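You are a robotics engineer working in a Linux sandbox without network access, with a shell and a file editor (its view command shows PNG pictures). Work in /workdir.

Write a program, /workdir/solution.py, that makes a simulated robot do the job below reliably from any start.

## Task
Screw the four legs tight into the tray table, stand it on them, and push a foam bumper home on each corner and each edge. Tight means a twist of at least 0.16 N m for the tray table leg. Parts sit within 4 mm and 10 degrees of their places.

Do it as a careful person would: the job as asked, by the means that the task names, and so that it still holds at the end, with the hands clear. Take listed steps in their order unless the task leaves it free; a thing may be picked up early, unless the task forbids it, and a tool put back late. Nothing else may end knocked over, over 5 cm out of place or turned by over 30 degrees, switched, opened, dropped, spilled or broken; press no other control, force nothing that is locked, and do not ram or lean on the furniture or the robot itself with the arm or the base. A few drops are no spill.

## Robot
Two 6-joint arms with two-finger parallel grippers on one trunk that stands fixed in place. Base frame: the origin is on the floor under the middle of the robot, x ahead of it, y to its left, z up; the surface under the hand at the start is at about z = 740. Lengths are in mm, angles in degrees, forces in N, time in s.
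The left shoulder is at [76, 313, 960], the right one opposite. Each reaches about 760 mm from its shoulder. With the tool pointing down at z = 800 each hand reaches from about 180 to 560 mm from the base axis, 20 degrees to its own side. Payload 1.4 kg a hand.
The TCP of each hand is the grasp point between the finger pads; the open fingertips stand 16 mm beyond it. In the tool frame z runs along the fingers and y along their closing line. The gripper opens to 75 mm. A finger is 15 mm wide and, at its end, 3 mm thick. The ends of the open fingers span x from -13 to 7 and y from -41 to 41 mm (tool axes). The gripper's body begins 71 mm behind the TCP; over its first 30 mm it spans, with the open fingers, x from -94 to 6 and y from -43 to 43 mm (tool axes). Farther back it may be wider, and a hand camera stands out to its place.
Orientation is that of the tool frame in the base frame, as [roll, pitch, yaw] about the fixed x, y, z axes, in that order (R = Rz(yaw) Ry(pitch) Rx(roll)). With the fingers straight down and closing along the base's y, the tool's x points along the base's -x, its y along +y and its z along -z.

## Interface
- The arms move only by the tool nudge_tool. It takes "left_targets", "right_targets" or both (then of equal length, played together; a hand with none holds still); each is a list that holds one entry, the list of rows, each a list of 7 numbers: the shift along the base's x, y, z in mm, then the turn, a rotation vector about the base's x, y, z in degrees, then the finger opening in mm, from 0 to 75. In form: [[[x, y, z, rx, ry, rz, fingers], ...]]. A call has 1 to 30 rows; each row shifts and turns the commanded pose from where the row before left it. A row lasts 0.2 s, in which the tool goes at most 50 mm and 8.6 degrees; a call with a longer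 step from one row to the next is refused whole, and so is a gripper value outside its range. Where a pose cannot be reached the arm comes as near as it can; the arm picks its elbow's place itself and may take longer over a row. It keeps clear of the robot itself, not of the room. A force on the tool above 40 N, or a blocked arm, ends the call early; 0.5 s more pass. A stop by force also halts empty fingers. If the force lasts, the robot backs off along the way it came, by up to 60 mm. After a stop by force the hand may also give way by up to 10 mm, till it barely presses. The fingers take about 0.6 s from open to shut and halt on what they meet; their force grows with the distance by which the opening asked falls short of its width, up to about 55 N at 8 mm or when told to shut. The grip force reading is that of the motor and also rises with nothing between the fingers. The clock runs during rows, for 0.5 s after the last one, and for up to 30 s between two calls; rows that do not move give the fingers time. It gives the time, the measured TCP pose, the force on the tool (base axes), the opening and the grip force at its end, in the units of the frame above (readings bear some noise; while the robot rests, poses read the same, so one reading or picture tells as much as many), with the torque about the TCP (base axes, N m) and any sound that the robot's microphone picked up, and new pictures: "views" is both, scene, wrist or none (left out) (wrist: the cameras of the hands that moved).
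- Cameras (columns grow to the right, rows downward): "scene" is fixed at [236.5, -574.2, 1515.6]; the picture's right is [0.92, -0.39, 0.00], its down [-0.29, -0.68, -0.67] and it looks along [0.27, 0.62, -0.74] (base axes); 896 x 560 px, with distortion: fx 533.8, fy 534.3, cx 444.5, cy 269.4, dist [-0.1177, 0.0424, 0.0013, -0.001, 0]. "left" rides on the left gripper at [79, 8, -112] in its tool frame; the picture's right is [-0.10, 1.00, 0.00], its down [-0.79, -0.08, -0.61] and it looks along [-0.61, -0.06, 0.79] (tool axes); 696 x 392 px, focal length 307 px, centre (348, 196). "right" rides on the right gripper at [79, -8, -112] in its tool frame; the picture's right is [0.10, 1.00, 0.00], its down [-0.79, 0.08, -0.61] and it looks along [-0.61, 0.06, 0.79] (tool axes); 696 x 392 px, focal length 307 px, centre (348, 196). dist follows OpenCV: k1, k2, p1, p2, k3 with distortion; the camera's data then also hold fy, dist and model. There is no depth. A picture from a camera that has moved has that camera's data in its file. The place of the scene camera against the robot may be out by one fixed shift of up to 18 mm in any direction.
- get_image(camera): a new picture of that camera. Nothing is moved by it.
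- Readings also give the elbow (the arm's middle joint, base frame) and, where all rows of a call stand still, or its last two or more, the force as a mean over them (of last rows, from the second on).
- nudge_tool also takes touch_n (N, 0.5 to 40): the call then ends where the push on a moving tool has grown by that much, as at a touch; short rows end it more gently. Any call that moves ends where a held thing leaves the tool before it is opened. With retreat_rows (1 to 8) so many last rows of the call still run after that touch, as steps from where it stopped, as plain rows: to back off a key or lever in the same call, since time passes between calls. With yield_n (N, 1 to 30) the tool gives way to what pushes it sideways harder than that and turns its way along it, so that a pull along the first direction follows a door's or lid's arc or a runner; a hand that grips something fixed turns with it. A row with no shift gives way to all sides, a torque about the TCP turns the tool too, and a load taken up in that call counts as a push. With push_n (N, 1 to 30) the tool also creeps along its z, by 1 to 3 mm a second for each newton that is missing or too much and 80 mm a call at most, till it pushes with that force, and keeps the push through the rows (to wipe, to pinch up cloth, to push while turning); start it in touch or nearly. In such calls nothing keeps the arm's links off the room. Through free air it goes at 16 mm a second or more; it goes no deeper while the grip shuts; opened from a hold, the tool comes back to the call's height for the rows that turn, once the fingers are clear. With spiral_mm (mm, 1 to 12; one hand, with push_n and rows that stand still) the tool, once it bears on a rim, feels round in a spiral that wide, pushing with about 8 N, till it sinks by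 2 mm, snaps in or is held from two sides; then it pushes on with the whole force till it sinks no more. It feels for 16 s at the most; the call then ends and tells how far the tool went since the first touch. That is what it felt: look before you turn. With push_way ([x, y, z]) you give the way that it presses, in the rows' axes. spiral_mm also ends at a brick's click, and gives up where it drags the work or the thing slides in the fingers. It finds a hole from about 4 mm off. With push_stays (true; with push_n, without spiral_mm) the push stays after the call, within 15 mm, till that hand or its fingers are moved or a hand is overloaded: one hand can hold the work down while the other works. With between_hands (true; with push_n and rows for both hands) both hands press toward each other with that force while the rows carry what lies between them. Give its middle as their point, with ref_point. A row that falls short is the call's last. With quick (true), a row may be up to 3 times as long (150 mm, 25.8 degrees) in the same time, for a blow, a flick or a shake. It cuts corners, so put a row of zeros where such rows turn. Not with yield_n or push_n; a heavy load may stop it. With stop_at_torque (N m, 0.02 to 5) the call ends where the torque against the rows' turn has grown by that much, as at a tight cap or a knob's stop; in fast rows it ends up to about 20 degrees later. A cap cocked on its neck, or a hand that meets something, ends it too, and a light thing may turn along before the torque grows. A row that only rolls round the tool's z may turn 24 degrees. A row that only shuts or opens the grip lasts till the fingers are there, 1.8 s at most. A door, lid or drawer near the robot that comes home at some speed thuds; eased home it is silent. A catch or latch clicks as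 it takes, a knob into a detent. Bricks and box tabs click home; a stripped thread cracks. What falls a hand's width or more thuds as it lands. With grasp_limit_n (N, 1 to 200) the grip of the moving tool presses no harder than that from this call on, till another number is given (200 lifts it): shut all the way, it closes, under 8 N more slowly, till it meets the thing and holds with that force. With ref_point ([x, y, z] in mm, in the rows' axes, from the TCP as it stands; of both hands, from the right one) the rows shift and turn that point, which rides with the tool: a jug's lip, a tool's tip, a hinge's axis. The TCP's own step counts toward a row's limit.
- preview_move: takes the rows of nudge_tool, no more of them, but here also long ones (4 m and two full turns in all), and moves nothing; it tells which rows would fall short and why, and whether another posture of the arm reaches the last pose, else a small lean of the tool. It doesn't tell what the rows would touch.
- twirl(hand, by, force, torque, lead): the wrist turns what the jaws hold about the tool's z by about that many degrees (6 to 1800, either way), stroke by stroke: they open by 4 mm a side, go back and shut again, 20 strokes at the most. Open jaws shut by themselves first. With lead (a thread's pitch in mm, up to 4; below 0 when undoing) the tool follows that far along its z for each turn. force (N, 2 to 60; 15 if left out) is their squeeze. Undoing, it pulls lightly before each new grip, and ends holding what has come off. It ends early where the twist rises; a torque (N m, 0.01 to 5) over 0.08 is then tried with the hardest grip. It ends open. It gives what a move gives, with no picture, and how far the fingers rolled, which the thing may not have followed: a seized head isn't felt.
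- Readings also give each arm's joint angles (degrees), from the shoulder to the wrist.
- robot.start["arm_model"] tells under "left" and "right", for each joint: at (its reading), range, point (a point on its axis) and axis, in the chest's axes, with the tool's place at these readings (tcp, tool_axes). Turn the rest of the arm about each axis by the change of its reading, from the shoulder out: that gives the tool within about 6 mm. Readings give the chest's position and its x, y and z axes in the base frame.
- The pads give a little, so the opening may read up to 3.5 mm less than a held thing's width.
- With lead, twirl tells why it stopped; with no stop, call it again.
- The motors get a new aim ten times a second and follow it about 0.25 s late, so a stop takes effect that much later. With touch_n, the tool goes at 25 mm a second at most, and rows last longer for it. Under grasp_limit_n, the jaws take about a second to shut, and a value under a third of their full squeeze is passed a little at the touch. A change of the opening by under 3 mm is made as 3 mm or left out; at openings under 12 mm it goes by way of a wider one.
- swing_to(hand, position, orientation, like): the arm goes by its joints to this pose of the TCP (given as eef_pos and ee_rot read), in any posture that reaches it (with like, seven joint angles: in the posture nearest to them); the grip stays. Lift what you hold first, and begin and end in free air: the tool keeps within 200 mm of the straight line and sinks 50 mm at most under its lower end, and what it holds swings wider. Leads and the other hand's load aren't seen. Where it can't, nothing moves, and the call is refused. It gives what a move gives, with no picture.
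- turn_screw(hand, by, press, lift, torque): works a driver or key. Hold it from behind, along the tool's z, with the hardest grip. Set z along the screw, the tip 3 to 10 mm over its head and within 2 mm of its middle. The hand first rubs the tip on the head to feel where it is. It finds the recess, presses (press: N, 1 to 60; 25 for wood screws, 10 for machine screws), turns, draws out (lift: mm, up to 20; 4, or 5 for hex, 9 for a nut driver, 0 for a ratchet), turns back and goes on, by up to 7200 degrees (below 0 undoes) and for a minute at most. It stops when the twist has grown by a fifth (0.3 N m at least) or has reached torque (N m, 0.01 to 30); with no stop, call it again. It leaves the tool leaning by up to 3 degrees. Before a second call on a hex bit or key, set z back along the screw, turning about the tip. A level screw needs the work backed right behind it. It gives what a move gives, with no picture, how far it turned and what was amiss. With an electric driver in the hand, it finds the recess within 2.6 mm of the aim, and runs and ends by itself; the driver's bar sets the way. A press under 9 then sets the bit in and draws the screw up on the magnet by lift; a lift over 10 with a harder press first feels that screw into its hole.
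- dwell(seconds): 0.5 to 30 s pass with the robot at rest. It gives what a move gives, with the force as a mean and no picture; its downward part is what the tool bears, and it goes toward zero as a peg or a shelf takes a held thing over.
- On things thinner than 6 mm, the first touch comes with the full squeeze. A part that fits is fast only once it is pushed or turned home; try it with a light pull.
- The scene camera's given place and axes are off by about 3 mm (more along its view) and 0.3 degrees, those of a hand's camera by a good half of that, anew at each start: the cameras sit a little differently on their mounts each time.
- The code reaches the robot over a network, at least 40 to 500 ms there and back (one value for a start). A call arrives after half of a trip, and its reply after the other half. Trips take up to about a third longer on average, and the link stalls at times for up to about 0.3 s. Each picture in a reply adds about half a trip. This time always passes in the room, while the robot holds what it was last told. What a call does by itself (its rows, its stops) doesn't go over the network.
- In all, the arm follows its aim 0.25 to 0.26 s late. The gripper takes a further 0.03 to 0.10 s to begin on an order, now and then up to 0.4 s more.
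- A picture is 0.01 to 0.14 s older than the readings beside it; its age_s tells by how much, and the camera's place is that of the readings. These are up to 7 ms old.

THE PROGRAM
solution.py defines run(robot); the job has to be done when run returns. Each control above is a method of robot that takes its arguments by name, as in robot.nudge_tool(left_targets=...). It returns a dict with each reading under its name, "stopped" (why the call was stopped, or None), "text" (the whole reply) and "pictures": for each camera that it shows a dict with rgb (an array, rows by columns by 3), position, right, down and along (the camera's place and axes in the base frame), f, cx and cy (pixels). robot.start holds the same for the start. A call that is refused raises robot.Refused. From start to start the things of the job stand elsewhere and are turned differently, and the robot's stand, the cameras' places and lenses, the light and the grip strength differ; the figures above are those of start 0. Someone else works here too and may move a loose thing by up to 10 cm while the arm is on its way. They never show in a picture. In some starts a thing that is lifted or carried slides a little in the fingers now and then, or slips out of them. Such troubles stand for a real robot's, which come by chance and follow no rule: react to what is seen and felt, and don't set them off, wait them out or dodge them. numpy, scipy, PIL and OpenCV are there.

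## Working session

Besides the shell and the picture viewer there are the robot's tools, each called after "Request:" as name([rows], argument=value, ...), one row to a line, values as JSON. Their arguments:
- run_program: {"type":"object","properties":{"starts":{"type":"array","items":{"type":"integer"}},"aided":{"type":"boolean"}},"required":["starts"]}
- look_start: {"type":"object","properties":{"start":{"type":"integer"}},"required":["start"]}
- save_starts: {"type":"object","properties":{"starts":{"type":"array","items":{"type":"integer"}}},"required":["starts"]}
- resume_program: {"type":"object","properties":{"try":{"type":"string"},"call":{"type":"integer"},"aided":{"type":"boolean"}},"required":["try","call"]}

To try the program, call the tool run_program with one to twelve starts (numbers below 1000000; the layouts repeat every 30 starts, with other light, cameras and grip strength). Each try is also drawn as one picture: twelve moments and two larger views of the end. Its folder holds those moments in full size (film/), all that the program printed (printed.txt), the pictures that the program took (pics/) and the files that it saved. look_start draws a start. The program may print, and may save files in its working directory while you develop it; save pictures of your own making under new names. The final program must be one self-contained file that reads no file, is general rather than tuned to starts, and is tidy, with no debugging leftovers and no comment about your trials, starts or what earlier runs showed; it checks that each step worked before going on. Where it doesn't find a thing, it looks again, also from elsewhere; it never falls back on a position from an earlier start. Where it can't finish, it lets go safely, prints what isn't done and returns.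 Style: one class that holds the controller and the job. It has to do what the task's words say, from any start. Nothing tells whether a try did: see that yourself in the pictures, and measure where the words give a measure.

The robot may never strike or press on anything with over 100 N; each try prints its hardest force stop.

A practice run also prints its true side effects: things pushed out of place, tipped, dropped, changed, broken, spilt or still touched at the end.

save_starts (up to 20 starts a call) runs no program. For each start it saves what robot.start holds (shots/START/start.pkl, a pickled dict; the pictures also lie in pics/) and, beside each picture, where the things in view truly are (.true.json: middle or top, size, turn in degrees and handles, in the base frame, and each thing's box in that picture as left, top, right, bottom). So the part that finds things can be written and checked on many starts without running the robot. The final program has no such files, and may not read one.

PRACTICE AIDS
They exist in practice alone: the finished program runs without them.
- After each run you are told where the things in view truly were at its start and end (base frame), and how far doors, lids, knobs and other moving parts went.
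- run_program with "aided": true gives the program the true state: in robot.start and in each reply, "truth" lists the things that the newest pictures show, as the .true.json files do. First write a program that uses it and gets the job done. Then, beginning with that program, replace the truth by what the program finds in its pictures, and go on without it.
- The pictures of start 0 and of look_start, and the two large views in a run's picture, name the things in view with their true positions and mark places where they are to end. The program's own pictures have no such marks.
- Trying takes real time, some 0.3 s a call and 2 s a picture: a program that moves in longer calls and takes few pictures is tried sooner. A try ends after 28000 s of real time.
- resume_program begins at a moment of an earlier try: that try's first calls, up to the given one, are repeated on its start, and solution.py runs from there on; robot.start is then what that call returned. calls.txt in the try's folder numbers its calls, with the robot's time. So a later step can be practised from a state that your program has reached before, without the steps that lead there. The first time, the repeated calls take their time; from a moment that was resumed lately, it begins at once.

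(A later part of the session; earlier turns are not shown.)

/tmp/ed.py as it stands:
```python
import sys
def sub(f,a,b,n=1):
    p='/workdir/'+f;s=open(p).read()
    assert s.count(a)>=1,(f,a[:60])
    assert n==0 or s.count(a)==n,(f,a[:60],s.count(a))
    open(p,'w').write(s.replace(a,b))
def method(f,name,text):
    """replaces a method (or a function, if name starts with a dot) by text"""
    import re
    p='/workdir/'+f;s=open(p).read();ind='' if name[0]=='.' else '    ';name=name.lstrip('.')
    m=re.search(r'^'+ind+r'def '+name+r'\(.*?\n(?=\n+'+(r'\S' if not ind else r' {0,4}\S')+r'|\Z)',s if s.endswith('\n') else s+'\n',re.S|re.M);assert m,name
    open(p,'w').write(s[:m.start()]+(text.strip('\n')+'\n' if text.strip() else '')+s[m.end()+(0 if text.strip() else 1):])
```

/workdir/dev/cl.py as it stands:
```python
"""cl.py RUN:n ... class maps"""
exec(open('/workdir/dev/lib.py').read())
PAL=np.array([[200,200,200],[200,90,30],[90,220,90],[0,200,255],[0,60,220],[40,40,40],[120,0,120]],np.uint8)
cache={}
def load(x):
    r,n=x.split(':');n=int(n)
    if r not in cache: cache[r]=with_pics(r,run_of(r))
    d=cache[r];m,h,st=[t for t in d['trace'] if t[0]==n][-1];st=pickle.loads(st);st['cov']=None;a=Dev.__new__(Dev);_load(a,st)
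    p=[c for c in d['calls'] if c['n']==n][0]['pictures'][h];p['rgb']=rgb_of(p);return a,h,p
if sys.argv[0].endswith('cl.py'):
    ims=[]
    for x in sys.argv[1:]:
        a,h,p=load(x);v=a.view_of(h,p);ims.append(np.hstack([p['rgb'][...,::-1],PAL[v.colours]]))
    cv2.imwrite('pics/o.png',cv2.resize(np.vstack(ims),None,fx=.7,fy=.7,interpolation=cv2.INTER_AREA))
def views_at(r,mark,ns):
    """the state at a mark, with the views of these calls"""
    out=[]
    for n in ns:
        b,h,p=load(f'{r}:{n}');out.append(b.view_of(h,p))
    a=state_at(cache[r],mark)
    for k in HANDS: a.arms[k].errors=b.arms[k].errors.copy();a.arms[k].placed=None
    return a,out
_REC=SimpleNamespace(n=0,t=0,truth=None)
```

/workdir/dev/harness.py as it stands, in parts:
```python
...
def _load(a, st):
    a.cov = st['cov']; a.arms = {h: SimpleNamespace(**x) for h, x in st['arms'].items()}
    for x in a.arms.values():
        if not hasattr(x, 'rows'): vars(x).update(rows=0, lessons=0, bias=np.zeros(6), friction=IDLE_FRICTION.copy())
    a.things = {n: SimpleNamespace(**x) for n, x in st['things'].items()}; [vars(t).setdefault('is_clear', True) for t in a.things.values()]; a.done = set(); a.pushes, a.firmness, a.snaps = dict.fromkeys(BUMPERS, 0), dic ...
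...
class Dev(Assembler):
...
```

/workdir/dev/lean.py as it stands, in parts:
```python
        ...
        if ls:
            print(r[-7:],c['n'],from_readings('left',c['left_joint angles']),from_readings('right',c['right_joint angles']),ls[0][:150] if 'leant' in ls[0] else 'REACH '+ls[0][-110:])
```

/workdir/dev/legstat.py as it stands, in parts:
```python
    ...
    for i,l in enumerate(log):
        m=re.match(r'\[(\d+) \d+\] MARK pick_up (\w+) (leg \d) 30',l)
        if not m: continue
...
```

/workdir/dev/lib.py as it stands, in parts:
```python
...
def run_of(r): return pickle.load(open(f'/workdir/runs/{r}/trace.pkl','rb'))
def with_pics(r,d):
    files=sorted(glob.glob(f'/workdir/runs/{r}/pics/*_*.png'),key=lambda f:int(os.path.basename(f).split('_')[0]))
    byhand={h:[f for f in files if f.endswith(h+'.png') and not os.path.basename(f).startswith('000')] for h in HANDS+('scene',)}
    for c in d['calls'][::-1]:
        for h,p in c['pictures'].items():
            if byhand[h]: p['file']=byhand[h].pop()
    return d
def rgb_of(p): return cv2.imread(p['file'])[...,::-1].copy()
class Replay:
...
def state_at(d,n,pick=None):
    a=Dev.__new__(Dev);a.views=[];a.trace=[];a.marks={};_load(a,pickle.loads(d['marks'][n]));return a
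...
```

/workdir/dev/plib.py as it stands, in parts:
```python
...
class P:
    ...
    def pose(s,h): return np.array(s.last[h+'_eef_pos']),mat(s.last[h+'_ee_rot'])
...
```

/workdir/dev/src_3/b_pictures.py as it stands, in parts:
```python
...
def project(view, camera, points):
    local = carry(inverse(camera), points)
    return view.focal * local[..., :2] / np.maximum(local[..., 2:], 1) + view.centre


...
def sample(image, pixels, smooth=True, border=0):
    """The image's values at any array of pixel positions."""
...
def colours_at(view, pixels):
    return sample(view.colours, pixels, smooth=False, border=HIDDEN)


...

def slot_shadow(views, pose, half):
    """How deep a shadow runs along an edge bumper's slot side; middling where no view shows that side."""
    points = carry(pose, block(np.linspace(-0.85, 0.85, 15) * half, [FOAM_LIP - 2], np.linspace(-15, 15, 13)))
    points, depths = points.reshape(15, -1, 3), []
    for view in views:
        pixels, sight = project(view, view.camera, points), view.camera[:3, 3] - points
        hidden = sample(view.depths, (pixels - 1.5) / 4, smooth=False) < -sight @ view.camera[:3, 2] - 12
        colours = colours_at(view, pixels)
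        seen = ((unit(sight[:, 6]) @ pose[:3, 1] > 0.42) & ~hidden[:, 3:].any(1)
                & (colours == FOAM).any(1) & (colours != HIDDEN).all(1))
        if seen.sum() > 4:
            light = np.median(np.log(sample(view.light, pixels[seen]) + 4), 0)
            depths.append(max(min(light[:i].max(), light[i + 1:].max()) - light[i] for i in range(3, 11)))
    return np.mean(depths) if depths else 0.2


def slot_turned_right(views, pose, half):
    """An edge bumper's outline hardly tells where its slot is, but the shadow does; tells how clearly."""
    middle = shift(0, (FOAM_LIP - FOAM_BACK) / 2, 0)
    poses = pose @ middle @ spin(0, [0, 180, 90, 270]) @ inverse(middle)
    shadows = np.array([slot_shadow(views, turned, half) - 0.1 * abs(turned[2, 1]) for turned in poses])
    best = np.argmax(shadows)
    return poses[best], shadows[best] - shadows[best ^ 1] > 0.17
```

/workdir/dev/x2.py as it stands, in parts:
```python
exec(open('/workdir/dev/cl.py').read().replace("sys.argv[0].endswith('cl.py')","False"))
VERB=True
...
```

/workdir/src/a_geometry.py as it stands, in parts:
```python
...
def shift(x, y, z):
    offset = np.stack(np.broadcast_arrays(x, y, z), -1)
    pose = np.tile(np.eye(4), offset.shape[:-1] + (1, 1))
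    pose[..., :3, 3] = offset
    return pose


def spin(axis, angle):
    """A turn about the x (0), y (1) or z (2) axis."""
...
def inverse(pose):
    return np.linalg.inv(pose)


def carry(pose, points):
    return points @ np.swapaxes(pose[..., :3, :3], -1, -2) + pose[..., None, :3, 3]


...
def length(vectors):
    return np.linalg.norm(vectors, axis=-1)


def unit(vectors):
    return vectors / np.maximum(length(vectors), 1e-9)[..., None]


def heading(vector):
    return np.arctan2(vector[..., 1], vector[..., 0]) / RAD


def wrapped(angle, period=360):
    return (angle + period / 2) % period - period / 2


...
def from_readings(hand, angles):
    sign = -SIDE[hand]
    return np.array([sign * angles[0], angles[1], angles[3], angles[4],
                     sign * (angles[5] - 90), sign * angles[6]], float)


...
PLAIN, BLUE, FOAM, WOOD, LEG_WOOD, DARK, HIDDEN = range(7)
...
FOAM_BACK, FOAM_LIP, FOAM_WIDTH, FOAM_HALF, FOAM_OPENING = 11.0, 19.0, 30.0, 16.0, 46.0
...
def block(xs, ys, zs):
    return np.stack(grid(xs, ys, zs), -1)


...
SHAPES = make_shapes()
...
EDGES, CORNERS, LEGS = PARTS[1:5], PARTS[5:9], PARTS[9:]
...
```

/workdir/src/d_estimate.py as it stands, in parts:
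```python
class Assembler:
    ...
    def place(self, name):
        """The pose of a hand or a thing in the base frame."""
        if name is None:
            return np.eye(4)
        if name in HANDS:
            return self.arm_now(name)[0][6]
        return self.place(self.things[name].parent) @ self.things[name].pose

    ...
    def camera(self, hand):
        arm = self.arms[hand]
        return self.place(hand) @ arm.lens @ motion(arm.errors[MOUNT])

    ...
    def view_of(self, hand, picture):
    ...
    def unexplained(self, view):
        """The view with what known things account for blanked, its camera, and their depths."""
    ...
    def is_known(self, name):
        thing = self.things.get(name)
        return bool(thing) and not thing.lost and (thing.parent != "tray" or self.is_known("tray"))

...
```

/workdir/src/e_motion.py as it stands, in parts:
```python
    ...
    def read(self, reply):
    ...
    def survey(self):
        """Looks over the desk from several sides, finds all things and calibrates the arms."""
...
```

View /workdir/pics/o.png

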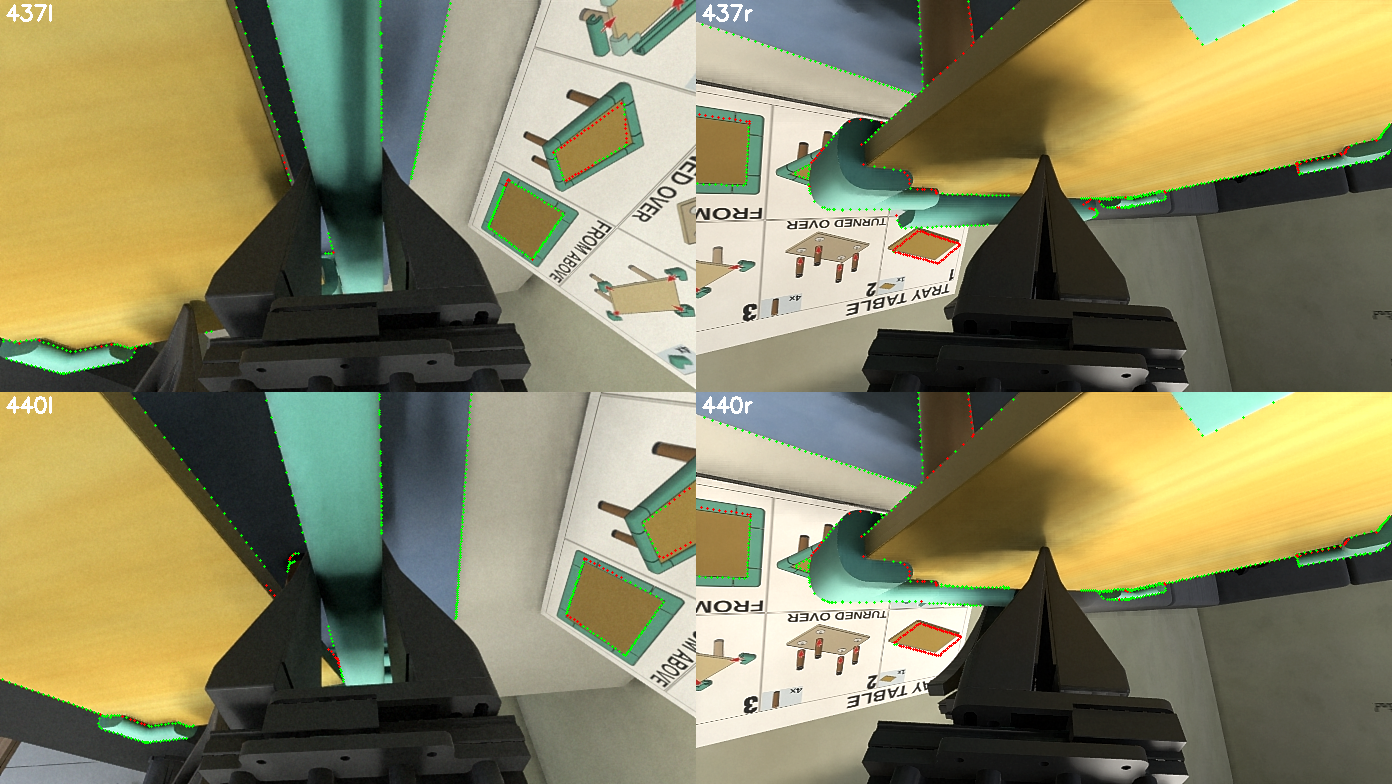

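```bash
cd /workdir && cat src/c_clearance.py
```

```text
# ------------------------------------------------------------------------------------ clearance

# Spheres as (x, z, radius) in a finger's plane, and as (x, y, z, radius) in the frames of the links.
FINGER_SPHERES = np.array([
    [-2, 14, 1.6], [6, 14, 1.6], [-8, 5, 2], [6, 5, 2], [-13, -3, 2.3], [5.5, -3, 2.3],
    [-19, -12, 2.8], [-7, -12, 2.8], [5, -12, 2.8], [-29, -28, 6], [-13, -28, 6], [2, -28, 6],
    [-42, -50, 11], [-22, -50, 11], [-3, -50, 11], [-64, -64, 11], [-84, -68, 11]])
BODY_SPHERES = np.array([[x, y, -86, 17] for x in (-79, -44, -9) for y in (-28, 0, 28)]
                        + [[-44, 0, -122, 34], [15, 0, -125, 16], [48, 0, -125, 16], [88, 0, -125, 30]])
LINK_SPHERES = {1: np.array([[0, 0, z, 48] for z in (135, 200, 264)]),
                2: np.array([[-60, 0, z, 40] for z in (20, 75, 130, 185, 240)]),
                3: np.array([[0, 0, 37, 38], [-35, 0, 70, 34], [0, 0, 74, 38], [-70, 0, 88, 38]])}
SHOULDER_SPHERES = np.array([[0, 0, 0, 62], [0, 0, 70, 44], [0, 0, 135, 44], [0, 0, 200, 44]])
ARM_GAP, SPARSE = 38.0, np.r_[0, 7, 12, 15, 17, 24, 29, 32, 34, 36, 40, 42:59]


def hand_spheres(opening):
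    """The spheres, as rows of place and radius, that cover a hand; the fingers' come first."""
    x, z, radius = FINGER_SPHERES.T
    return np.concatenate([np.c_[x, side * (opening / 2 + radius), z, radius] for side in (-1, 1)]
                          + [BODY_SPHERES])


def arm_spheres(frames, opening):
    groups = {6: hand_spheres(opening), **LINK_SPHERES}
    return np.concatenate([placed_spheres(frames[..., link, :, :], spheres)
                           for link, spheres in groups.items()], -2)


def placed_spheres(pose, spheres):
    centres = carry(pose, spheres[..., :3])
    return np.concatenate([centres, np.broadcast_to(spheres[..., 3:], centres.shape[:-1] + (1,))], -1)


ROBOT_SOLIDS = [solid((-100, 174), (-440, 440), (780, 860)), solid((-95, -5), (-45, 45), (860, 2000), True)] + [
    solid((10, 110), (y - 50, y + 50), (860, 985), True) for y in (-300, 300)]


def gap_to(part, pose, spheres):
    """The distance of each sphere from a solid of a thing that has this pose."""
    local = np.abs(carry(inverse(pose @ part.frame), spheres[..., :3]))
    excess = local - part.half
    if part.is_round:
        excess = np.stack([length(local[..., :2]) - part.half[0], excess[..., 2]], -1)
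    return length(np.maximum(excess, 0)) + np.minimum(excess.max(-1), 0) - spheres[..., 3]


def between(first, second):
    """The least distance between two sets of spheres."""
    offsets = first[..., :, None, :] - second[..., None, :, :] * [1, 1, 1, -1]
    return (length(offsets[..., :3]) - offsets[..., 3]).min((-1, -2))


def gap_to_self(hand, joints):
    """How far a hand at these readings stays from its own shoulder and from the robot's stand."""
    frames = chain(hand, joints)
    spheres = placed_spheres(frames[..., 6, :, :], np.vstack([BODY_SPHERES, [0, 0, 6, 8]]))
    return np.min([between(spheres, placed_spheres(frames[..., 1, :, :], SHOULDER_SPHERES))]
                  + [gap_to(part, np.eye(4), spheres).min(-1) for part in ROBOT_SOLIDS], 0)


def subdivided(path, step):
    """A path of joint angles with no joint moving by more than step from point to point."""
    counts = np.ceil(np.abs(np.diff(path, axis=0)).max(1) / step + 1e-6).astype(int)
    return np.concatenate([path[:1]] + [np.linspace(a, b, count + 1)[1:]
                                        for a, b, count in zip(path, path[1:], counts)])


def straight(start, end, count):
    """Poses on the straight way from start, which is left out, to end."""
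    twist = difference(end, start)
    return np.array([moved(start, twist * (i + 1) / count) for i in range(count)])


FINGER_TAPER = 28.0
PUSH_OPENING = {"corner bumper": 28.0, "long bumper": 0.0, "short bumper": 0.0}


def tip_height(poses, opening):
    """The height at which the fingers end."""
    spheres = placed_spheres(poses, hand_spheres(opening)[:2 * len(FINGER_SPHERES)])
    return (spheres[..., 2] - spheres[..., 3]).min(-1)


def gap_to_kind(kind, poses, opening):
    """The distance of a hand at these poses from a thing of this kind that lies at the origin."""
    spheres = placed_spheres(poses, hand_spheres(opening))
    return np.min([gap_to(part, np.eye(4), spheres) for part in SHAPES[kind].solids], (0, 2))


def bumper_grasps(kind):
    """Grasps across an upright bumper with their costs, and for each the way that brings it onto the rim.

    Tilted, the part of the slot that is farthest from the fingers slides down the rim till its upper
    lip lands on the top, and is then pressed on.  The held part stays out, so that there is room for
    the inner finger.  An edge bumper's end goes on just short of the corner bumper and then slides
    up to it.  The ways and their forces are in the frame of the bumper's place.
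    """
    is_corner, half = kind == "corner bumper", SHAPES[kind].solids[0].half[0]
    spots = [37] if is_corner else (-45, -25, -5) if half > 100 else (-45, -33)
    along, lean, roll = grid(spots, np.arange(-60, 61, 7.5), (0, 180))
    grasps = shift(along, 4, 0) @ pointing_down(0, lean) @ spin(2, roll)
    grasps = grasps @ shift(0, 0, (tip_height(grasps, FOAM_OPENING) + 10) / np.cos(lean * RAD))
    # Each step: along, out, up, tilt, share of the yaw; then the forces along, inward and down.
    if is_corner:
        mirror, lip, yaw = np.eye(4)[[1, 0, 2, 3]], shift(40, FOAM_LIP, TRAY_HALF[2]), 0 * along
        grasps = mirror @ grasps @ np.diag([1, -1, 1, 1])
        steps = [(-29, 34, 40, 9, 0, 0, 0, 0), (-27, 24, 6, 9, 0, 0, 0, 0), (-29, 17, 7, 9, 0, 0, 1.5, 0),
                 (-29, 16, -1, 9, 0, 0, 2, 3.5), (-29, 11, 0, 3, 0, 0, 4, 3), (-29, 2, 0, 0, 0, 0, 5, 1)]
    else:
        mirror, lip = np.diag([-1, 1, 1, 1]), shift(half, FOAM_LIP, TRAY_HALF[2])
        yaw = np.arcsin(26 / (half - along - 14)) / RAD
        steps = [(0, 36, 40, 9, 0, 0, 0, 0), (0, 33, 5, 9, 0, 0, 0, 0), (-2, 25, 8, 9, 1, 0, 0, 0),
                 (-1, 17, 8, 9, 1, 0, 1, 0), (0, 16, -2, 9, 1, 0, 1.5, 3), (0, 11, -1, 3, 1, 0, 2.5, 2.5),
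                 (1, 2, 0, 0, 1, 0, 3.5, 0.5), (4, 2, 0, 0, 1, 6, 2.5, 0)]
    steps = np.array(steps, float)
    aside, out, up, tilt, askew = steps.T[:5]
    turns = np.outer(yaw, askew)
    ways = (shift(aside - FOAM_WIDTH * np.sin(turns * RAD), -out, up) @ lip @ spin(2, turns) @ spin(0, -tilt)
            @ inverse(lip))
    forces = steps[:, 5:] * [1, 1, -1]
    entries = [SimpleNamespace(poses=flip @ ways[i] @ flip, forces=forces @ flip[:3, :3], lip=(flip @ lip)[:3, 3],
                               grasp=flip @ grasps[i] @ np.diag([1, np.linalg.det(flip), 1, 1]),
                               cost=(lean[i] / 50) ** 2 + (not is_corner) * (half - along[i]) / 100)
               for flip in (np.eye(4), mirror) for i in np.flatnonzero(gap_to_kind(kind, grasps, 38) > 0)]
    return SimpleNamespace(**{key: np.array([vars(entry)[key] for entry in entries]) for key in vars(entries[0])})


def bumper_touches(kind):
    """Poses in which the fingers' edges touch an upright bumper's back, how they overhang it, and their costs."""
    opening = PUSH_OPENING[kind]
    turn, lean, side, roll = grid([0] if opening else (-25, 0, 25), np.arange(-37.5, 46, 7.5),
                                  np.arange(-24, 25, 8), (0, 180))
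    overhang = np.where(roll, 0, FINGER_TAPER) - lean
    poses = pointing_down(heading(INWARD[kind]) + turn, lean, side) @ spin(2, roll)
    tips = np.interp(overhang, (-35, -15), (-5, -10 if opening else -22)) - opening / 2 * np.abs(poses[:, 2, 1])
    poses = shift(0, 0, tips - tip_height(poses, opening)) @ shift(*-70 * INWARD[kind]) @ poses
    for _ in range(12):
        poses = shift(*np.outer(INWARD[kind], gap_to_kind(kind, poses, opening))) @ poses
    costs = (np.maximum(overhang, -10 - overhang).clip(0) / 20) ** 2 + (side / (16 if opening else 30)) ** 2 + (turn / 35) ** 2
    keep = (overhang < 40) & (length(poses[:, :2, 3]) < 32)
    return poses[keep], overhang[keep], costs[keep]


def push_line(kind, lying, endwise):
    """How to push a bumper that lies like this from its place: on which face, which ways, and to where.

    An edge bumper that lies askew is pushed where its lips meet the rim.  If its free end has then
    not cleared the corner bumper, it is pushed endwise.
    """
    inward, half, tip = INWARD[kind], SHAPES[kind].solids[0].half[0], np.sign(lying[1, 0])
    line = SimpleNamespace(face=np.eye(4), inward=inward, goal=np.eye(4), share=1,
                           sliding=unit(inward - np.minimum(lying[:3, 3], 0) * (inward > 0)))
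    if kind != "corner bumper" and abs(lying[1, 0]) > 0.04:
        if endwise:
            return SimpleNamespace(face=shift(tip * (FOAM_BACK - half), -4, 0) @ spin(2, -90 * tip), inward=tip * X,
                                   goal=lying @ shift(5 * tip, 0, 0), share=0.65, sliding=tip * lying[:3, 0])
        line.face = shift(np.clip((-15 - lying[1, 3]) / lying[1, 0], -half / 3, half / 3), 0, 0)
        line.sliding = unit(inward + 0.5 * tip * X)
    return line


def bumper_stops(kind):
    """Poses, from its place, in which a bumper comes to a stop on the rim."""
    if kind == "corner bumper":
        angle = np.array([-20, -10, 0, 10, 20])
        out = 49 * np.sin(angle * RAD)
        ramp = out * np.tan(angle * RAD)
        return shift(np.where(angle < 0, out, ramp), np.where(angle < 0, ramp, -out), 0) @ spin(2, angle)
    first, last = -np.transpose([(0, 0), (0, 9), (9, 0), (0, 20), (20, 0), (9, 9), (0, 32), (32, 0)])
    return shift(0, (first + last) / 2, 0) @ spin(2, (last - first) / (2 * SHAPES[kind].solids[0].half[0] * RAD))


ENTRIES = {kind: bumper_grasps(kind) for kind in SEATS}
TOUCHES = {kind: bumper_touches(kind) for kind in SEATS}
PUSHES, STEADYING, HOLD_DOWN, COUNTER = (18.0, 23.0, 27.0, 31.0), 11.0, 26.0, 0.5
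PATIENCE = 22
WITHDRAWING = shift(0, 0, np.array([0, -45]))
MIRROR = {"left": np.ones(6), "right": np.array([-1, 1, 1, 1, -1, -1.0])}
PARKED = np.array([35, -15, 100, 80, 0, 0.0])
SURVEY = np.array([[-30, 0, 90, 80, 0, 0], [-25, 27, 62, 80, -40, 100], [30, 15, 90, 80, 20, 60],
                   [15, 15, 90, 80, 40, -60], [-15, 30, 75, 80, -40, -100.0]])
```

```bash
cd /workdir && grep -E "(search|check_slot|cand) +(long|short)" runs/054_start4/log.txt | cut -c1-170 | head -20; cat > dev/x.py <<'EOF'
exec(open('/workdir/dev/lib.py').read())
for r in sorted(glob.glob('/workdir/runs/05[34]_*')):
    r=os.path.basename(r);d=run_of(r);ms=sorted(d['marks'])
    log=open(f'/workdir/runs/{r}/log.txt').read().split('\n')
    m=[int(l[1:].split()[0]) for l in log if 'MARK stand_up' in l or 'MARK set_on' in l][0]
    a=state_at(d,m);print(r,[a.place(n)[1,1].round(1) for n in EDGES],[a.things[n].is_clear for n in EDGES],sum('MARK check_slot' in l for l in log))
EOF
python3 dev/x.py
```

```text
[12 30]     cand long bumper 1 0.93 1803 [ 408.1 -106.7  762.8] [-0. -0. -1.] [-0. -1.  0.] 434/0.98 518/0.95 349/0.57 299/0.60 586/0.97
[12 30]     cand long bumper 1 0.93 1802 [ 408.3 -105.7  762.6] [0. 0. 1.] [-0. -1.  0.] 434/0.98 518/0.95 349/0.57 299/0.60 586/0.97
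[12 30]     cand long bumper 1 0.92 1843 [ 408.2 -106.6  762.4] [-0. -0. -1.] [-0. -1.  0.] 436/0.99 519/0.96 586/0.97 348/0.58 299/0.60
[12 30]   search long bumper 1 True [ 408.2 -106.6  762.4] [-0. -0. -1.] -0.0
[12 30]     cand long bumper 2 0.92 1796 [ 408.7 -178.8  762.7] [ 0. -0.  1.] [0. 1. 0.] 310/0.61 709/0.99 682/1.00 177/0.76 160/0.26
[12 30]     cand long bumper 2 0.91 1776 [ 408.3 -179.7  762.6] [ 0. -0.  1.] [0. 1. 0.] 709/0.99 307/0.61 682/1.00 177/0.76 160/0.27
[12 30]     cand long bumper 2 0.91 1778 [ 408.1 -178.6  762.6] [-0.  0. -1.] [0. 1. 0.] 308/0.61 709/0.99 681/1.00 177/0.76 160/0.27
[12 30]   search long bumper 2 True [ 408.7 -178.8  762.7] [ 0. -0.  1.] -0.0
[12 30]     cand short bumper 1 0.92 1879 [ 328.6 -241.2  762.6] [ 0. -0.  1.] [0. 1. 0.] 503/1.00 323/0.94 173/1.00 130/0.96 316/1.00 171/0.98
[12 30]     cand short bumper 1 0.92 1990 [ 328.6 -240.7  762.6] [ 0.  0. -1.] [0. 1. 0.] 171/0.99 349/0.90 608/1.00 315/0.99 130/0.96 175/1.00
[12 30]     cand short bumper 1 0.91 2011 [ 328.4 -241.1  762.4] [-0.  0. -1.] [0. 1. 0.] 605/1.00 391/0.87 173/0.99 314/1.00 129/0.96 173/1.00
[12 30]   search short bumper 1 True [ 328.4 -241.1  762.4] [-0.  0. -1.] 180.0
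[12 30]     cand short bumper 2 0.87 893 [ 488.2 -241.5  762.3] [0. 0. 1.] [ 0.  1. -0.] 429/1.00 108/0.99 89/0.95 116/1.00 74/0.60
[12 30]     cand short bumper 2 0.87 895 [ 487.6 -241.4  762.5] [-0. -0. -1.] [ 0.  1. -0.] 429/1.00 108/0.99 90/0.95 116/1.00 74/0.60
[12 30]     cand short bumper 2 0.85 905 [ 488.4 -241.3  762.5] [ 0. -0.  1.] [0. 1. 0.] 429/0.99 109/0.97 88/0.90 146/1.00 75/0.60
[12 30]   search short bumper 2 True [ 488.4 -241.3  762.5] [ 0. -0.  1.] 0.0
[12 30] MARK check_slot short bumper 2
[16 64]     cand short bumper 2 0.83 1329 [ 487.5 -241.2  763.7] [ 0. -0.  1.] [0. 1. 0.] 603/0.97 631/0.97
[16 64]     cand short bumper 2 0.83 1263 [ 487.7 -241.   763.8] [ 0. -0.  1.] [0. 1. 0.] 599/0.98 631/0.95
[16 64]     cand short bumper 2 0.81 1130 [ 487.6 -231.3  763.2] [0. 0. 1.] [-0. -1.  0.] 611/0.92 865/0.90
053_start0 [np.float64(1.0), np.float64(1.0), np.float64(1.0), np.float64(1.0)] [np.True_, np.True_, np.True_, np.True_] 1
053_start1 [np.float64(1.0), np.float64(1.0), np.float64(1.0), np.float64(1.0)] [np.True_, np.True_, np.True_, True] 2
053_start12 [np.float64(-1.0), np.float64(1.0), np.float64(1.0), np.float64(1.0)] [np.True_, np.True_, np.True_, True] 1
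053_start16 [np.float64(1.0), np.float64(1.0), np.float64(1.0), np.float64(1.0)] [np.True_, np.True_, np.True_, True] 1
053_start2 [np.float64(1.0), np.float64(1.0), np.float64(1.0), np.float64(1.0)] [np.True_, np.True_, np.True_, True] 1
053_start25 [np.float64(1.0), np.float64(1.0), np.float64(1.0), np.float64(1.0)] [np.True_, np.True_, np.True_, np.True_] 0
053_start3 [np.float64(1.0), np.float64(1.0), np.float64(1.0), np.float64(1.0)] [np.True_, np.True_, np.True_, True] 2
053_start4 [np.float64(1.0), np.float64(1.0), np.float64(1.0), np.float64(1.0)] [True, np.True_, np.True_, True] 2
053_start5 [np.float64(1.0), np.float64(1.0), np.float64(1.0), np.float64(1.0)] [np.True_, np.True_, np.True_, np.True_] 0
053_start7 [np.float64(1.0), np.float64(1.0), np.float64(1.0), np.float64(1.0)] [np.True_, np.True_, True, True] 2
053_start8 [np.float64(1.0), np.float64(1.0), np.float64(1.0), np.float64(1.0)] [np.True_, np.True_, np.True_, True] 1
053_start9 [np.float64(1.0), np.float64(1.0), np.float64(1.0), np.float64(1.0)] [np.True_, np.True_, True, np.True_] 1
054_start0 [np.float64(1.0), np.float64(1.0), np.float64(1.0), np.float64(1.0)] [np.True_, np.True_, np.True_, np.True_] 0
054_start1 [np.float64(1.0), np.float64(1.0), np.float64(1.0), np.float64(1.0)] [np.True_, np.True_, np.True_, True] 1
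054_start12 [np.float64(1.0), np.float64(1.0), np.float64(1.0), np.float64(1.0)] [True, np.True_, np.True_, True] 3
054_start16 [np.float64(1.0), np.float64(1.0), np.float64(1.0), np.float64(1.0)] [np.True_, True, np.True_, True] 2
054_start2 [np.float64(1.0), np.float64(1.0), np.float64(1.0), np.float64(1.0)] [np.True_, np.True_, np.True_, True] 2
054_start25 [np.float64(-1.0), np.float64(-1.0), np.float64(1.0), np.float64(1.0)] [np.True_, np.True_, np.True_, np.True_] 0
054_start3 [np.float64(1.0), np.float64(1.0), np.float64(-1.0), np.float64(1.0)] [np.True_, np.True_, True, np.True_] 1
054_start4 [np.float64(-1.0), np.float64(1.0), np.float64(1.0), np.float64(1.0)] [np.True_, np.True_, np.True_, True] 1
054_start5 [np.float64(1.0), np.float64(1.0), np.float64(1.0), np.float64(1.0)] [np.True_, np.True_, np.True_, np.True_] 0
054_start7 [np.float64(1.0), np.float64(1.0), np.float64(1.0), np.float64(1.0)] [np.True_, np.True_, True, True] 2
054_start8 [np.float64(1.0), np.float64(1.0), np.float64(1.0), np.float64(1.0)] [np.True_, np.True_, np.True_, np.True_] 0
054_start9 [np.float64(1.0), np.float64(1.0), np.float64(1.0), np.float64(1.0)] [np.True_, np.True_, True, np.True_] 1
```

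```bash
cd /workdir && cat > dev/x.py <<'EOF'
exec(open('/workdir/dev/cl.py').read().replace("sys.argv[0].endswith('cl.py')","False"))
ims=[]
for r in ('054_start4','054_start25','054_start3','053_start12'):
    d=with_pics(r,run_of(r));cache[r]=d
    log=open(f'/workdir/runs/{r}/log.txt').read().split('\n')
    m=[int(l[1:].split()[0]) for l in log if 'MARK stand_up' in l or 'MARK set_on' in l][0]
    a=state_at(d,m);row=[]
    name='short bumper 1' if r=='054_start3' else 'long bumper 1'
    for c in d['calls'][:17]:
        p=c['pictures'].get('right')
        if p and len(row)<6:
            q=from_readings('right',c['right_joint angles']);a.arms['right'].joints=q;a.arms['right'].placed=None;a.arms['right'].lag=np.zeros(6)
            cam=a.camera('right');u=project(a.arms['right'],cam,a.place(name)[None,:3,3])[0]
            im=np.pad(rgb_of(p)[...,::-1],((200,200),(200,200),(0,0)));u=np.clip(u,0,[695,391]).astype(int)+200
            im=cv2.resize(im[u[1]-55:u[1]+55,u[0]-58:u[0]+58],None,fx=2,fy=2,interpolation=cv2.INTER_CUBIC)
            e=unit(cam[:3,3]-a.place(name)[:3,3]);cv2.putText(im,f"{e[1]:.2f} {length(cam[:3,3]-a.place(name)[:3,3]):.0f}",(3,14),0,.5,(0,0,255),1);row.append(im)
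    ims.append(np.hstack(row+[row[0]*0]*(6-len(row))))
cv2.imwrite('pics/o.png',np.vstack(ims))
EOF
python3 dev/x.py; grep -n "def foam_pieces" -A22 src/a_geometry.py; grep -n "^FOAM_" src/a_geometry.py
```

```text
254:def foam_pieces(end, is_corner=False):
255-    """Two lips and a back along x; the slot's floor lies at y = 0 and it opens to +y."""
256-    def line(y, z):
257-        if not is_corner:
258-            return [(-end, y, z), (end, y, z)]
259-        if y >= 0:
260-            return [(y, y, z), (end, y, z)]
261-        return [(y * np.sin(a), y * np.cos(a), z) for a in (0, np.pi / 8, np.pi / 4)] + [(end, y, z)]
262-
263-    cos, sin = np.cos(np.linspace(0, np.pi / 2, 5)), np.sin(np.linspace(0, np.pi / 2, 5))
264-    lip = np.concatenate([np.c_[1.2 - 12 * cos, 4 + 12 * sin], np.c_[13.6 + 5 * cos, 11 + 5 * sin],
265-                          np.c_[13.6 + 5 * cos, 11 - 5 * sin][1:]])
266-    back = np.stack(grid((-10.8, 0), (-5, 5)), -1)
267-    return [np.concatenate([line(y, z) for y, z in profile]) for profile in (lip, lip * [1, -1], back)]
268-
269-
270-def rolling(table, angles):
271-    """The poses of the table as it rolls over its long edges and feet, without sliding."""
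272-    poses = [table]
273-    for turned in table @ spin(0, angles):
274-        points = carry(turned, TABLE_SECTION)
275-        lowest = np.argmin(points[:, 2])
276-        offset = carry(poses[-1], TABLE_SECTION)[lowest] - points[lowest]
210:FOAM_BACK, FOAM_LIP, FOAM_WIDTH, FOAM_HALF, FOAM_OPENING = 11.0, 19.0, 30.0, 16.0, 46.0
```

View /workdir/pics/o.png

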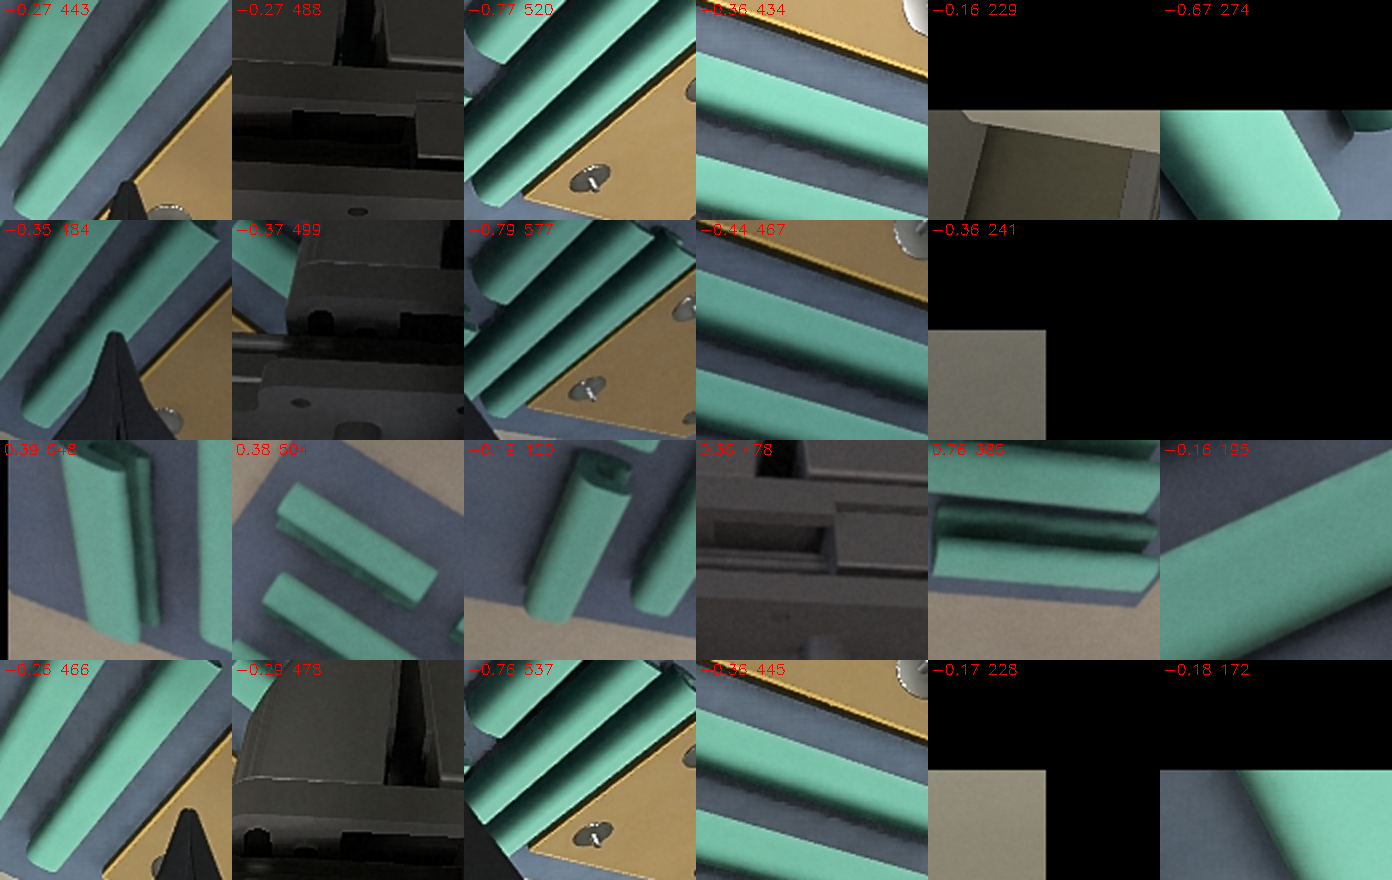

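```bash
cd /workdir && cat > dev/slotdata.py <<'EOF'
exec(open('/workdir/dev/cl.py').read().replace("sys.argv[0].endswith('cl.py')","False"))
out=[]
for r in sorted(glob.glob('/workdir/runs/05[34]_*')):
    r=os.path.basename(r);d=with_pics(r,run_of(r));cache[r]=d
    log=open(f'/workdir/runs/{r}/log.txt').read().split('\n')
    last=([int(l[1:].split()[0]) for l in log if 'MARK pick_up' in l and ('long' in l or 'short' in l)]+[2000])[0]
    for n,h,st in d['trace']:
        if n>last+3: break
        st=pickle.loads(st);st['cov']=None;a=Dev.__new__(Dev);_load(a,st);cam=a.camera(h);v=None
        for name in EDGES:
            if not a.is_known(name): continue
            P=a.place(name);mid=(P@shift(0,4,0))[:3,3];e=cam[:3,3]-mid;u=project(a.arms[h],cam,mid[None])[0]
            if length(e)>420 or abs(unit(e*[0,1,1])[1])<0.4 or not(0<u[0]<696 and 0<u[1]<392) or abs(P[2,2])<.95: continue
            if v is None:
                p=[c for c in d['calls'] if c['n']==n][0]['pictures'][h];p['rgb']=rgb_of(p);v=a.view_of(h,p)
                a.things[name].lost=True;b=a.unexplained(v);a.things[name].lost=False
                depths=b.depths
            a.things[name].lost=True;b=a.unexplained(v);a.things[name].lost=False
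            F=shift(*mid)@spin(2,wrapped(heading(P[:3,0]),180)+(180 if e[1]<0 else 0))@shift(0,-4,0)
            b.light=b.light.astype(np.uint8)
            out.append((r,n,name,e[1]>0,F,b))
    del cache[r]
pickle.dump(out,open('/tmp/slot.pkl','wb'));print(len(out),sum(o[3] for o in out))
EOF
python3 dev/slotdata.py
cat > dev/x.py <<'EOF'
exec(open('/workdir/dev/lib.py').read())
D=pickle.load(open('/tmp/slot.pkl','rb'));tiles={True:[],False:[]}
for r,n,name,lab,F,v in D:
    half=113 if 'long' in name else 63
    eye=carry(inverse(F),v.camera[None,:3,3])[0];e=unit((eye-[0,4,0])*[0,1,1]);up=np.array([0,-e[2],e[1]])
    pts=np.array([0,4,0])+np.linspace(-.85,.85,15)[:,None,None]*half*X+np.linspace(30,-30,61)[None,:,None]*up
    px=project(v,v.camera,carry(F,pts.reshape(-1,3)).reshape(pts.shape));col=colours_at(v,px)
    ok=(col[:,12:-12]!=HIDDEN).all(1)&(col==FOAM).any(1)
    if ok.sum()<5: continue
    prof=np.median(sample(v.light.astype(np.float32),px[ok]),0);prof=prof/prof[10:40].max()
    tiles[bool(lab)].append((e[1],length(eye),prof))
ims=[]
for lab in (True,False):
    T=sorted(tiles[lab],key=lambda t:t[0]);print(lab,len(T),np.percentile([t[0] for t in T],[0,25,50,75,100]).round(2).tolist(),np.percentile([t[1] for t in T],[0,25,50,75,100]))
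    ims.append(cv2.resize(np.clip(np.array([t[2] for t in T]).T*240,0,255).astype(np.uint8),(1200,305),interpolation=cv2.INTER_NEAREST))
cv2.imwrite('pics/o.png',np.vstack([ims[0],np.full((8,1200),255,np.uint8),ims[1]]))
EOF
python3 dev/x.py
```

```text
951 870
True 534 [0.4, 0.52, 0.6, 0.66, 0.85] [157.  310.6 342.9 364.8 422. ]
False 58 [0.4, 0.44, 0.51, 0.6, 0.86] [180.4 213.8 256.6 328.7 402.6]
```

View /workdir/pics/o.png

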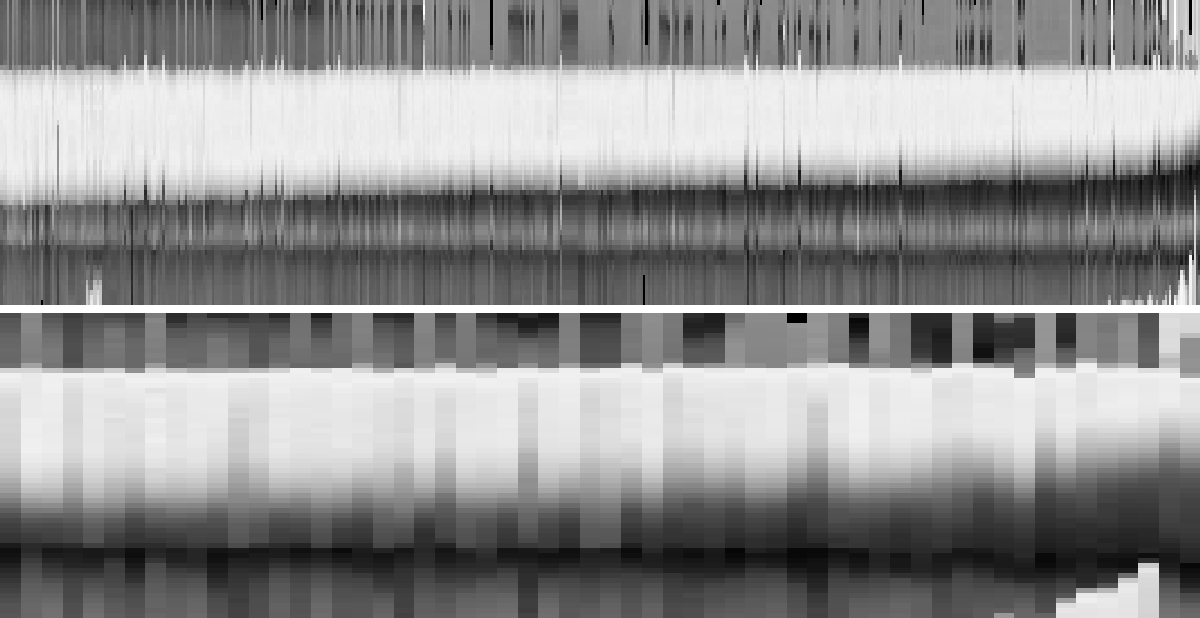

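```bash
cd /workdir && python3 - <<'EOF'
exec(open('/workdir/dev/ed.py').read())
method('src/b_pictures.py','.slot_shadow','''def slot_shadow(views, pose, half):
    """How much the views speak for an edge bumper's slot being where this pose has it.

    Across a slot the light dips and rises again on the farther lip; across a back it only fades.
    """
    votes, weights = [0], [0.3]
    for view in views:
        eye = carry(inverse(pose), view.camera[None, :3, 3])[0] - [0, FOAM_LIP - 5, 0]
        across = np.cross(X, unit(eye * [0, 1, 1])) * np.sign(eye[2])
        lip = 11 * abs(across[2])
        offsets = np.r_[np.linspace(lip - 6, 3.5 - lip, 6), -lip - np.arange(3)]
        points = carry(pose, block(np.linspace(-0.85, 0.85, 15) * half, [FOAM_LIP - 5], [0]))[:, None]
        points = points + np.outer(offsets, pose[:3, :3] @ across)
        pixels, depths = project(view, view.camera, points), (points - view.camera[:3, 3]) @ view.camera[:3, 2]
        colours = colours_at(view, pixels)
        seen = ((colours != HIDDEN) & (sample(view.depths, (pixels - 1.5) / 4, smooth=False) > depths - 12)).all(1)
        if seen.sum() > 4 and eye[1] > 0.4 * length(eye[1:]):
            light = np.median(np.log(sample(view.light, pixels[seen]) + 4), 0)
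            votes.append(np.clip(4 * (light[6:].mean() - light[:6].min()), -1, 1))
            weights.append(min(300 / length(eye), 1) ** 3)
    return np.average(votes, weights=weights)
''')
sub('src/b_pictures.py','''slot_shadow(views, turned, half) - 0.1 * abs(turned[2, 1])''','''slot_shadow(views, turned, half) - 0.3 * abs(turned[2, 1])''')
sub('src/b_pictures.py','''shadows[best] - shadows[best ^ 1] > 0.17''','''shadows[best] - shadows[best ^ 1] > 0.6''')
EOF
cat > dev/x.py <<'EOF'
exec(open('/workdir/dev/lib.py').read())
D=pickle.load(open('/tmp/slot.pkl','rb'));R={True:[],False:[]}
for r,n,name,lab,F,v in D:
    half=113 if 'long' in name else 63;v.light=v.light.astype(np.float32)
    s=[slot_shadow([v],F@shift(0,dy,0),half) for dy in (0,-2.5,2.5)]
    if s[0]: R[bool(lab)].append(s)
for k in R:
    A=np.array(R[k]);print(k,len(A),np.percentile(A,[0,1,5,25,50,75,95,99,100],axis=0).T.round(2).tolist())
EOF
python3 dev/x.py; grep -n "class Replay" -A3 dev/lib.py >/dev/null
cat > dev/x3.py <<'EOF'
exec(open('/workdir/dev/lib.py').read())
for r in sys.argv[1:]:
    a=Dev(Replay(r));_REC=SimpleNamespace(n=0,t=0,truth=None);a.survey()
    bl=[]
    for n in EDGES:
        a.things[n].lost=True;V=[a.unexplained(v) for v in a.views];a.things[n].lost=False
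        h=SHAPES[a.things[n].kind].solids[0].half[0];m=shift(0,4,0);P=a.place(n)
        bl.append(f"{P[1,1]:.0f}{'c' if a.things[n].is_clear else '?'} {slot_shadow(V,P,h):.2f}/{slot_shadow(V,P@m@spin(0,180)@inverse(m),h):.2f}")
    print(r,*bl,sep=' | ',flush=True)
EOF
(OMP_NUM_THREADS=1 python3 dev/x3.py 054_start4 054_start25 054_start3 054_start0 054_start1 054_start2 > /tmp/a.txt 2>&1 &  OMP_NUM_THREADS=1 python3 dev/x3.py 053_start12 054_start5 054_start7 054_start8 054_start9 054_start16 > /tmp/b.txt 2>&1; wait); cat /tmp/a.txt /tmp/b.txt
```

```text
True 610 [[-0.77, -0.08, 0.45, 0.63, 0.69, 0.76, 0.77, 0.77, 0.77], [-0.77, -0.77, -0.76, 0.57, 0.67, 0.72, 0.77, 0.77, 0.77], [-0.77, -0.77, 0.0, 0.63, 0.69, 0.75, 0.77, 0.77, 0.77]]
False 50 [[-0.77, -0.77, -0.77, -0.77, -0.77, -0.66, -0.57, -0.52, -0.47], [-0.77, -0.77, -0.77, -0.77, -0.77, -0.68, -0.59, -0.51, -0.44], [-0.77, -0.77, -0.77, -0.77, -0.77, -0.68, -0.3, 0.0, 0.0]]
054_start4 | 1c 0.46/0.00 | 1c 0.32/-0.28 | 1c 0.30/-0.49 | 1? 0.25/0.00
054_start25 | 1c 0.48/-0.48 | 1c 0.34/0.00 | 1c 0.32/-0.42 | 1? 0.26/0.00
054_start3 | 1c 0.00/0.00 | 1c 0.22/-0.56 | 1c 0.69/0.00 | 1c 0.64/0.00
054_start0 | 1c 0.40/0.00 | 1c 0.26/-0.46 | 1c 0.25/-0.51 | 1? 0.00/-0.42
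054_start1 | 1c 0.27/-0.41 | 1? 0.00/-0.55 | 1? 0.00/-0.56 | 1? 0.00/-0.34
054_start2 | 1c 0.27/-0.52 | 1c 0.00/-0.68 | 1c 0.73/0.00 | -1? 0.00/0.00
053_start12 | 1? 0.44/0.00 | 1c 0.30/-0.21 | 1c 0.28/-0.37 | 1? 0.23/0.00
054_start5 | 1c 0.36/-0.29 | 1c 0.31/-0.28 | 1c 0.27/-0.65 | 1? 0.24/-0.48
054_start7 | 1c 0.00/-0.65 | 1c 0.26/-0.59 | 1? 0.00/0.00 | 1? 0.00/0.00
054_start8 | 1c 0.36/-0.26 | 1c 0.30/-0.55 | 1c 0.27/-0.59 | 1? 0.24/-0.44
054_start9 | 1c 0.00/-0.52 | 1c 0.24/-0.48 | 1c 0.00/-0.69 | 1c 0.51/0.00
054_start16 | 1c 0.24/-0.67 | 1? 0.00/0.00 | 1c 0.64/0.00 | 1? -0.37/0.00
```

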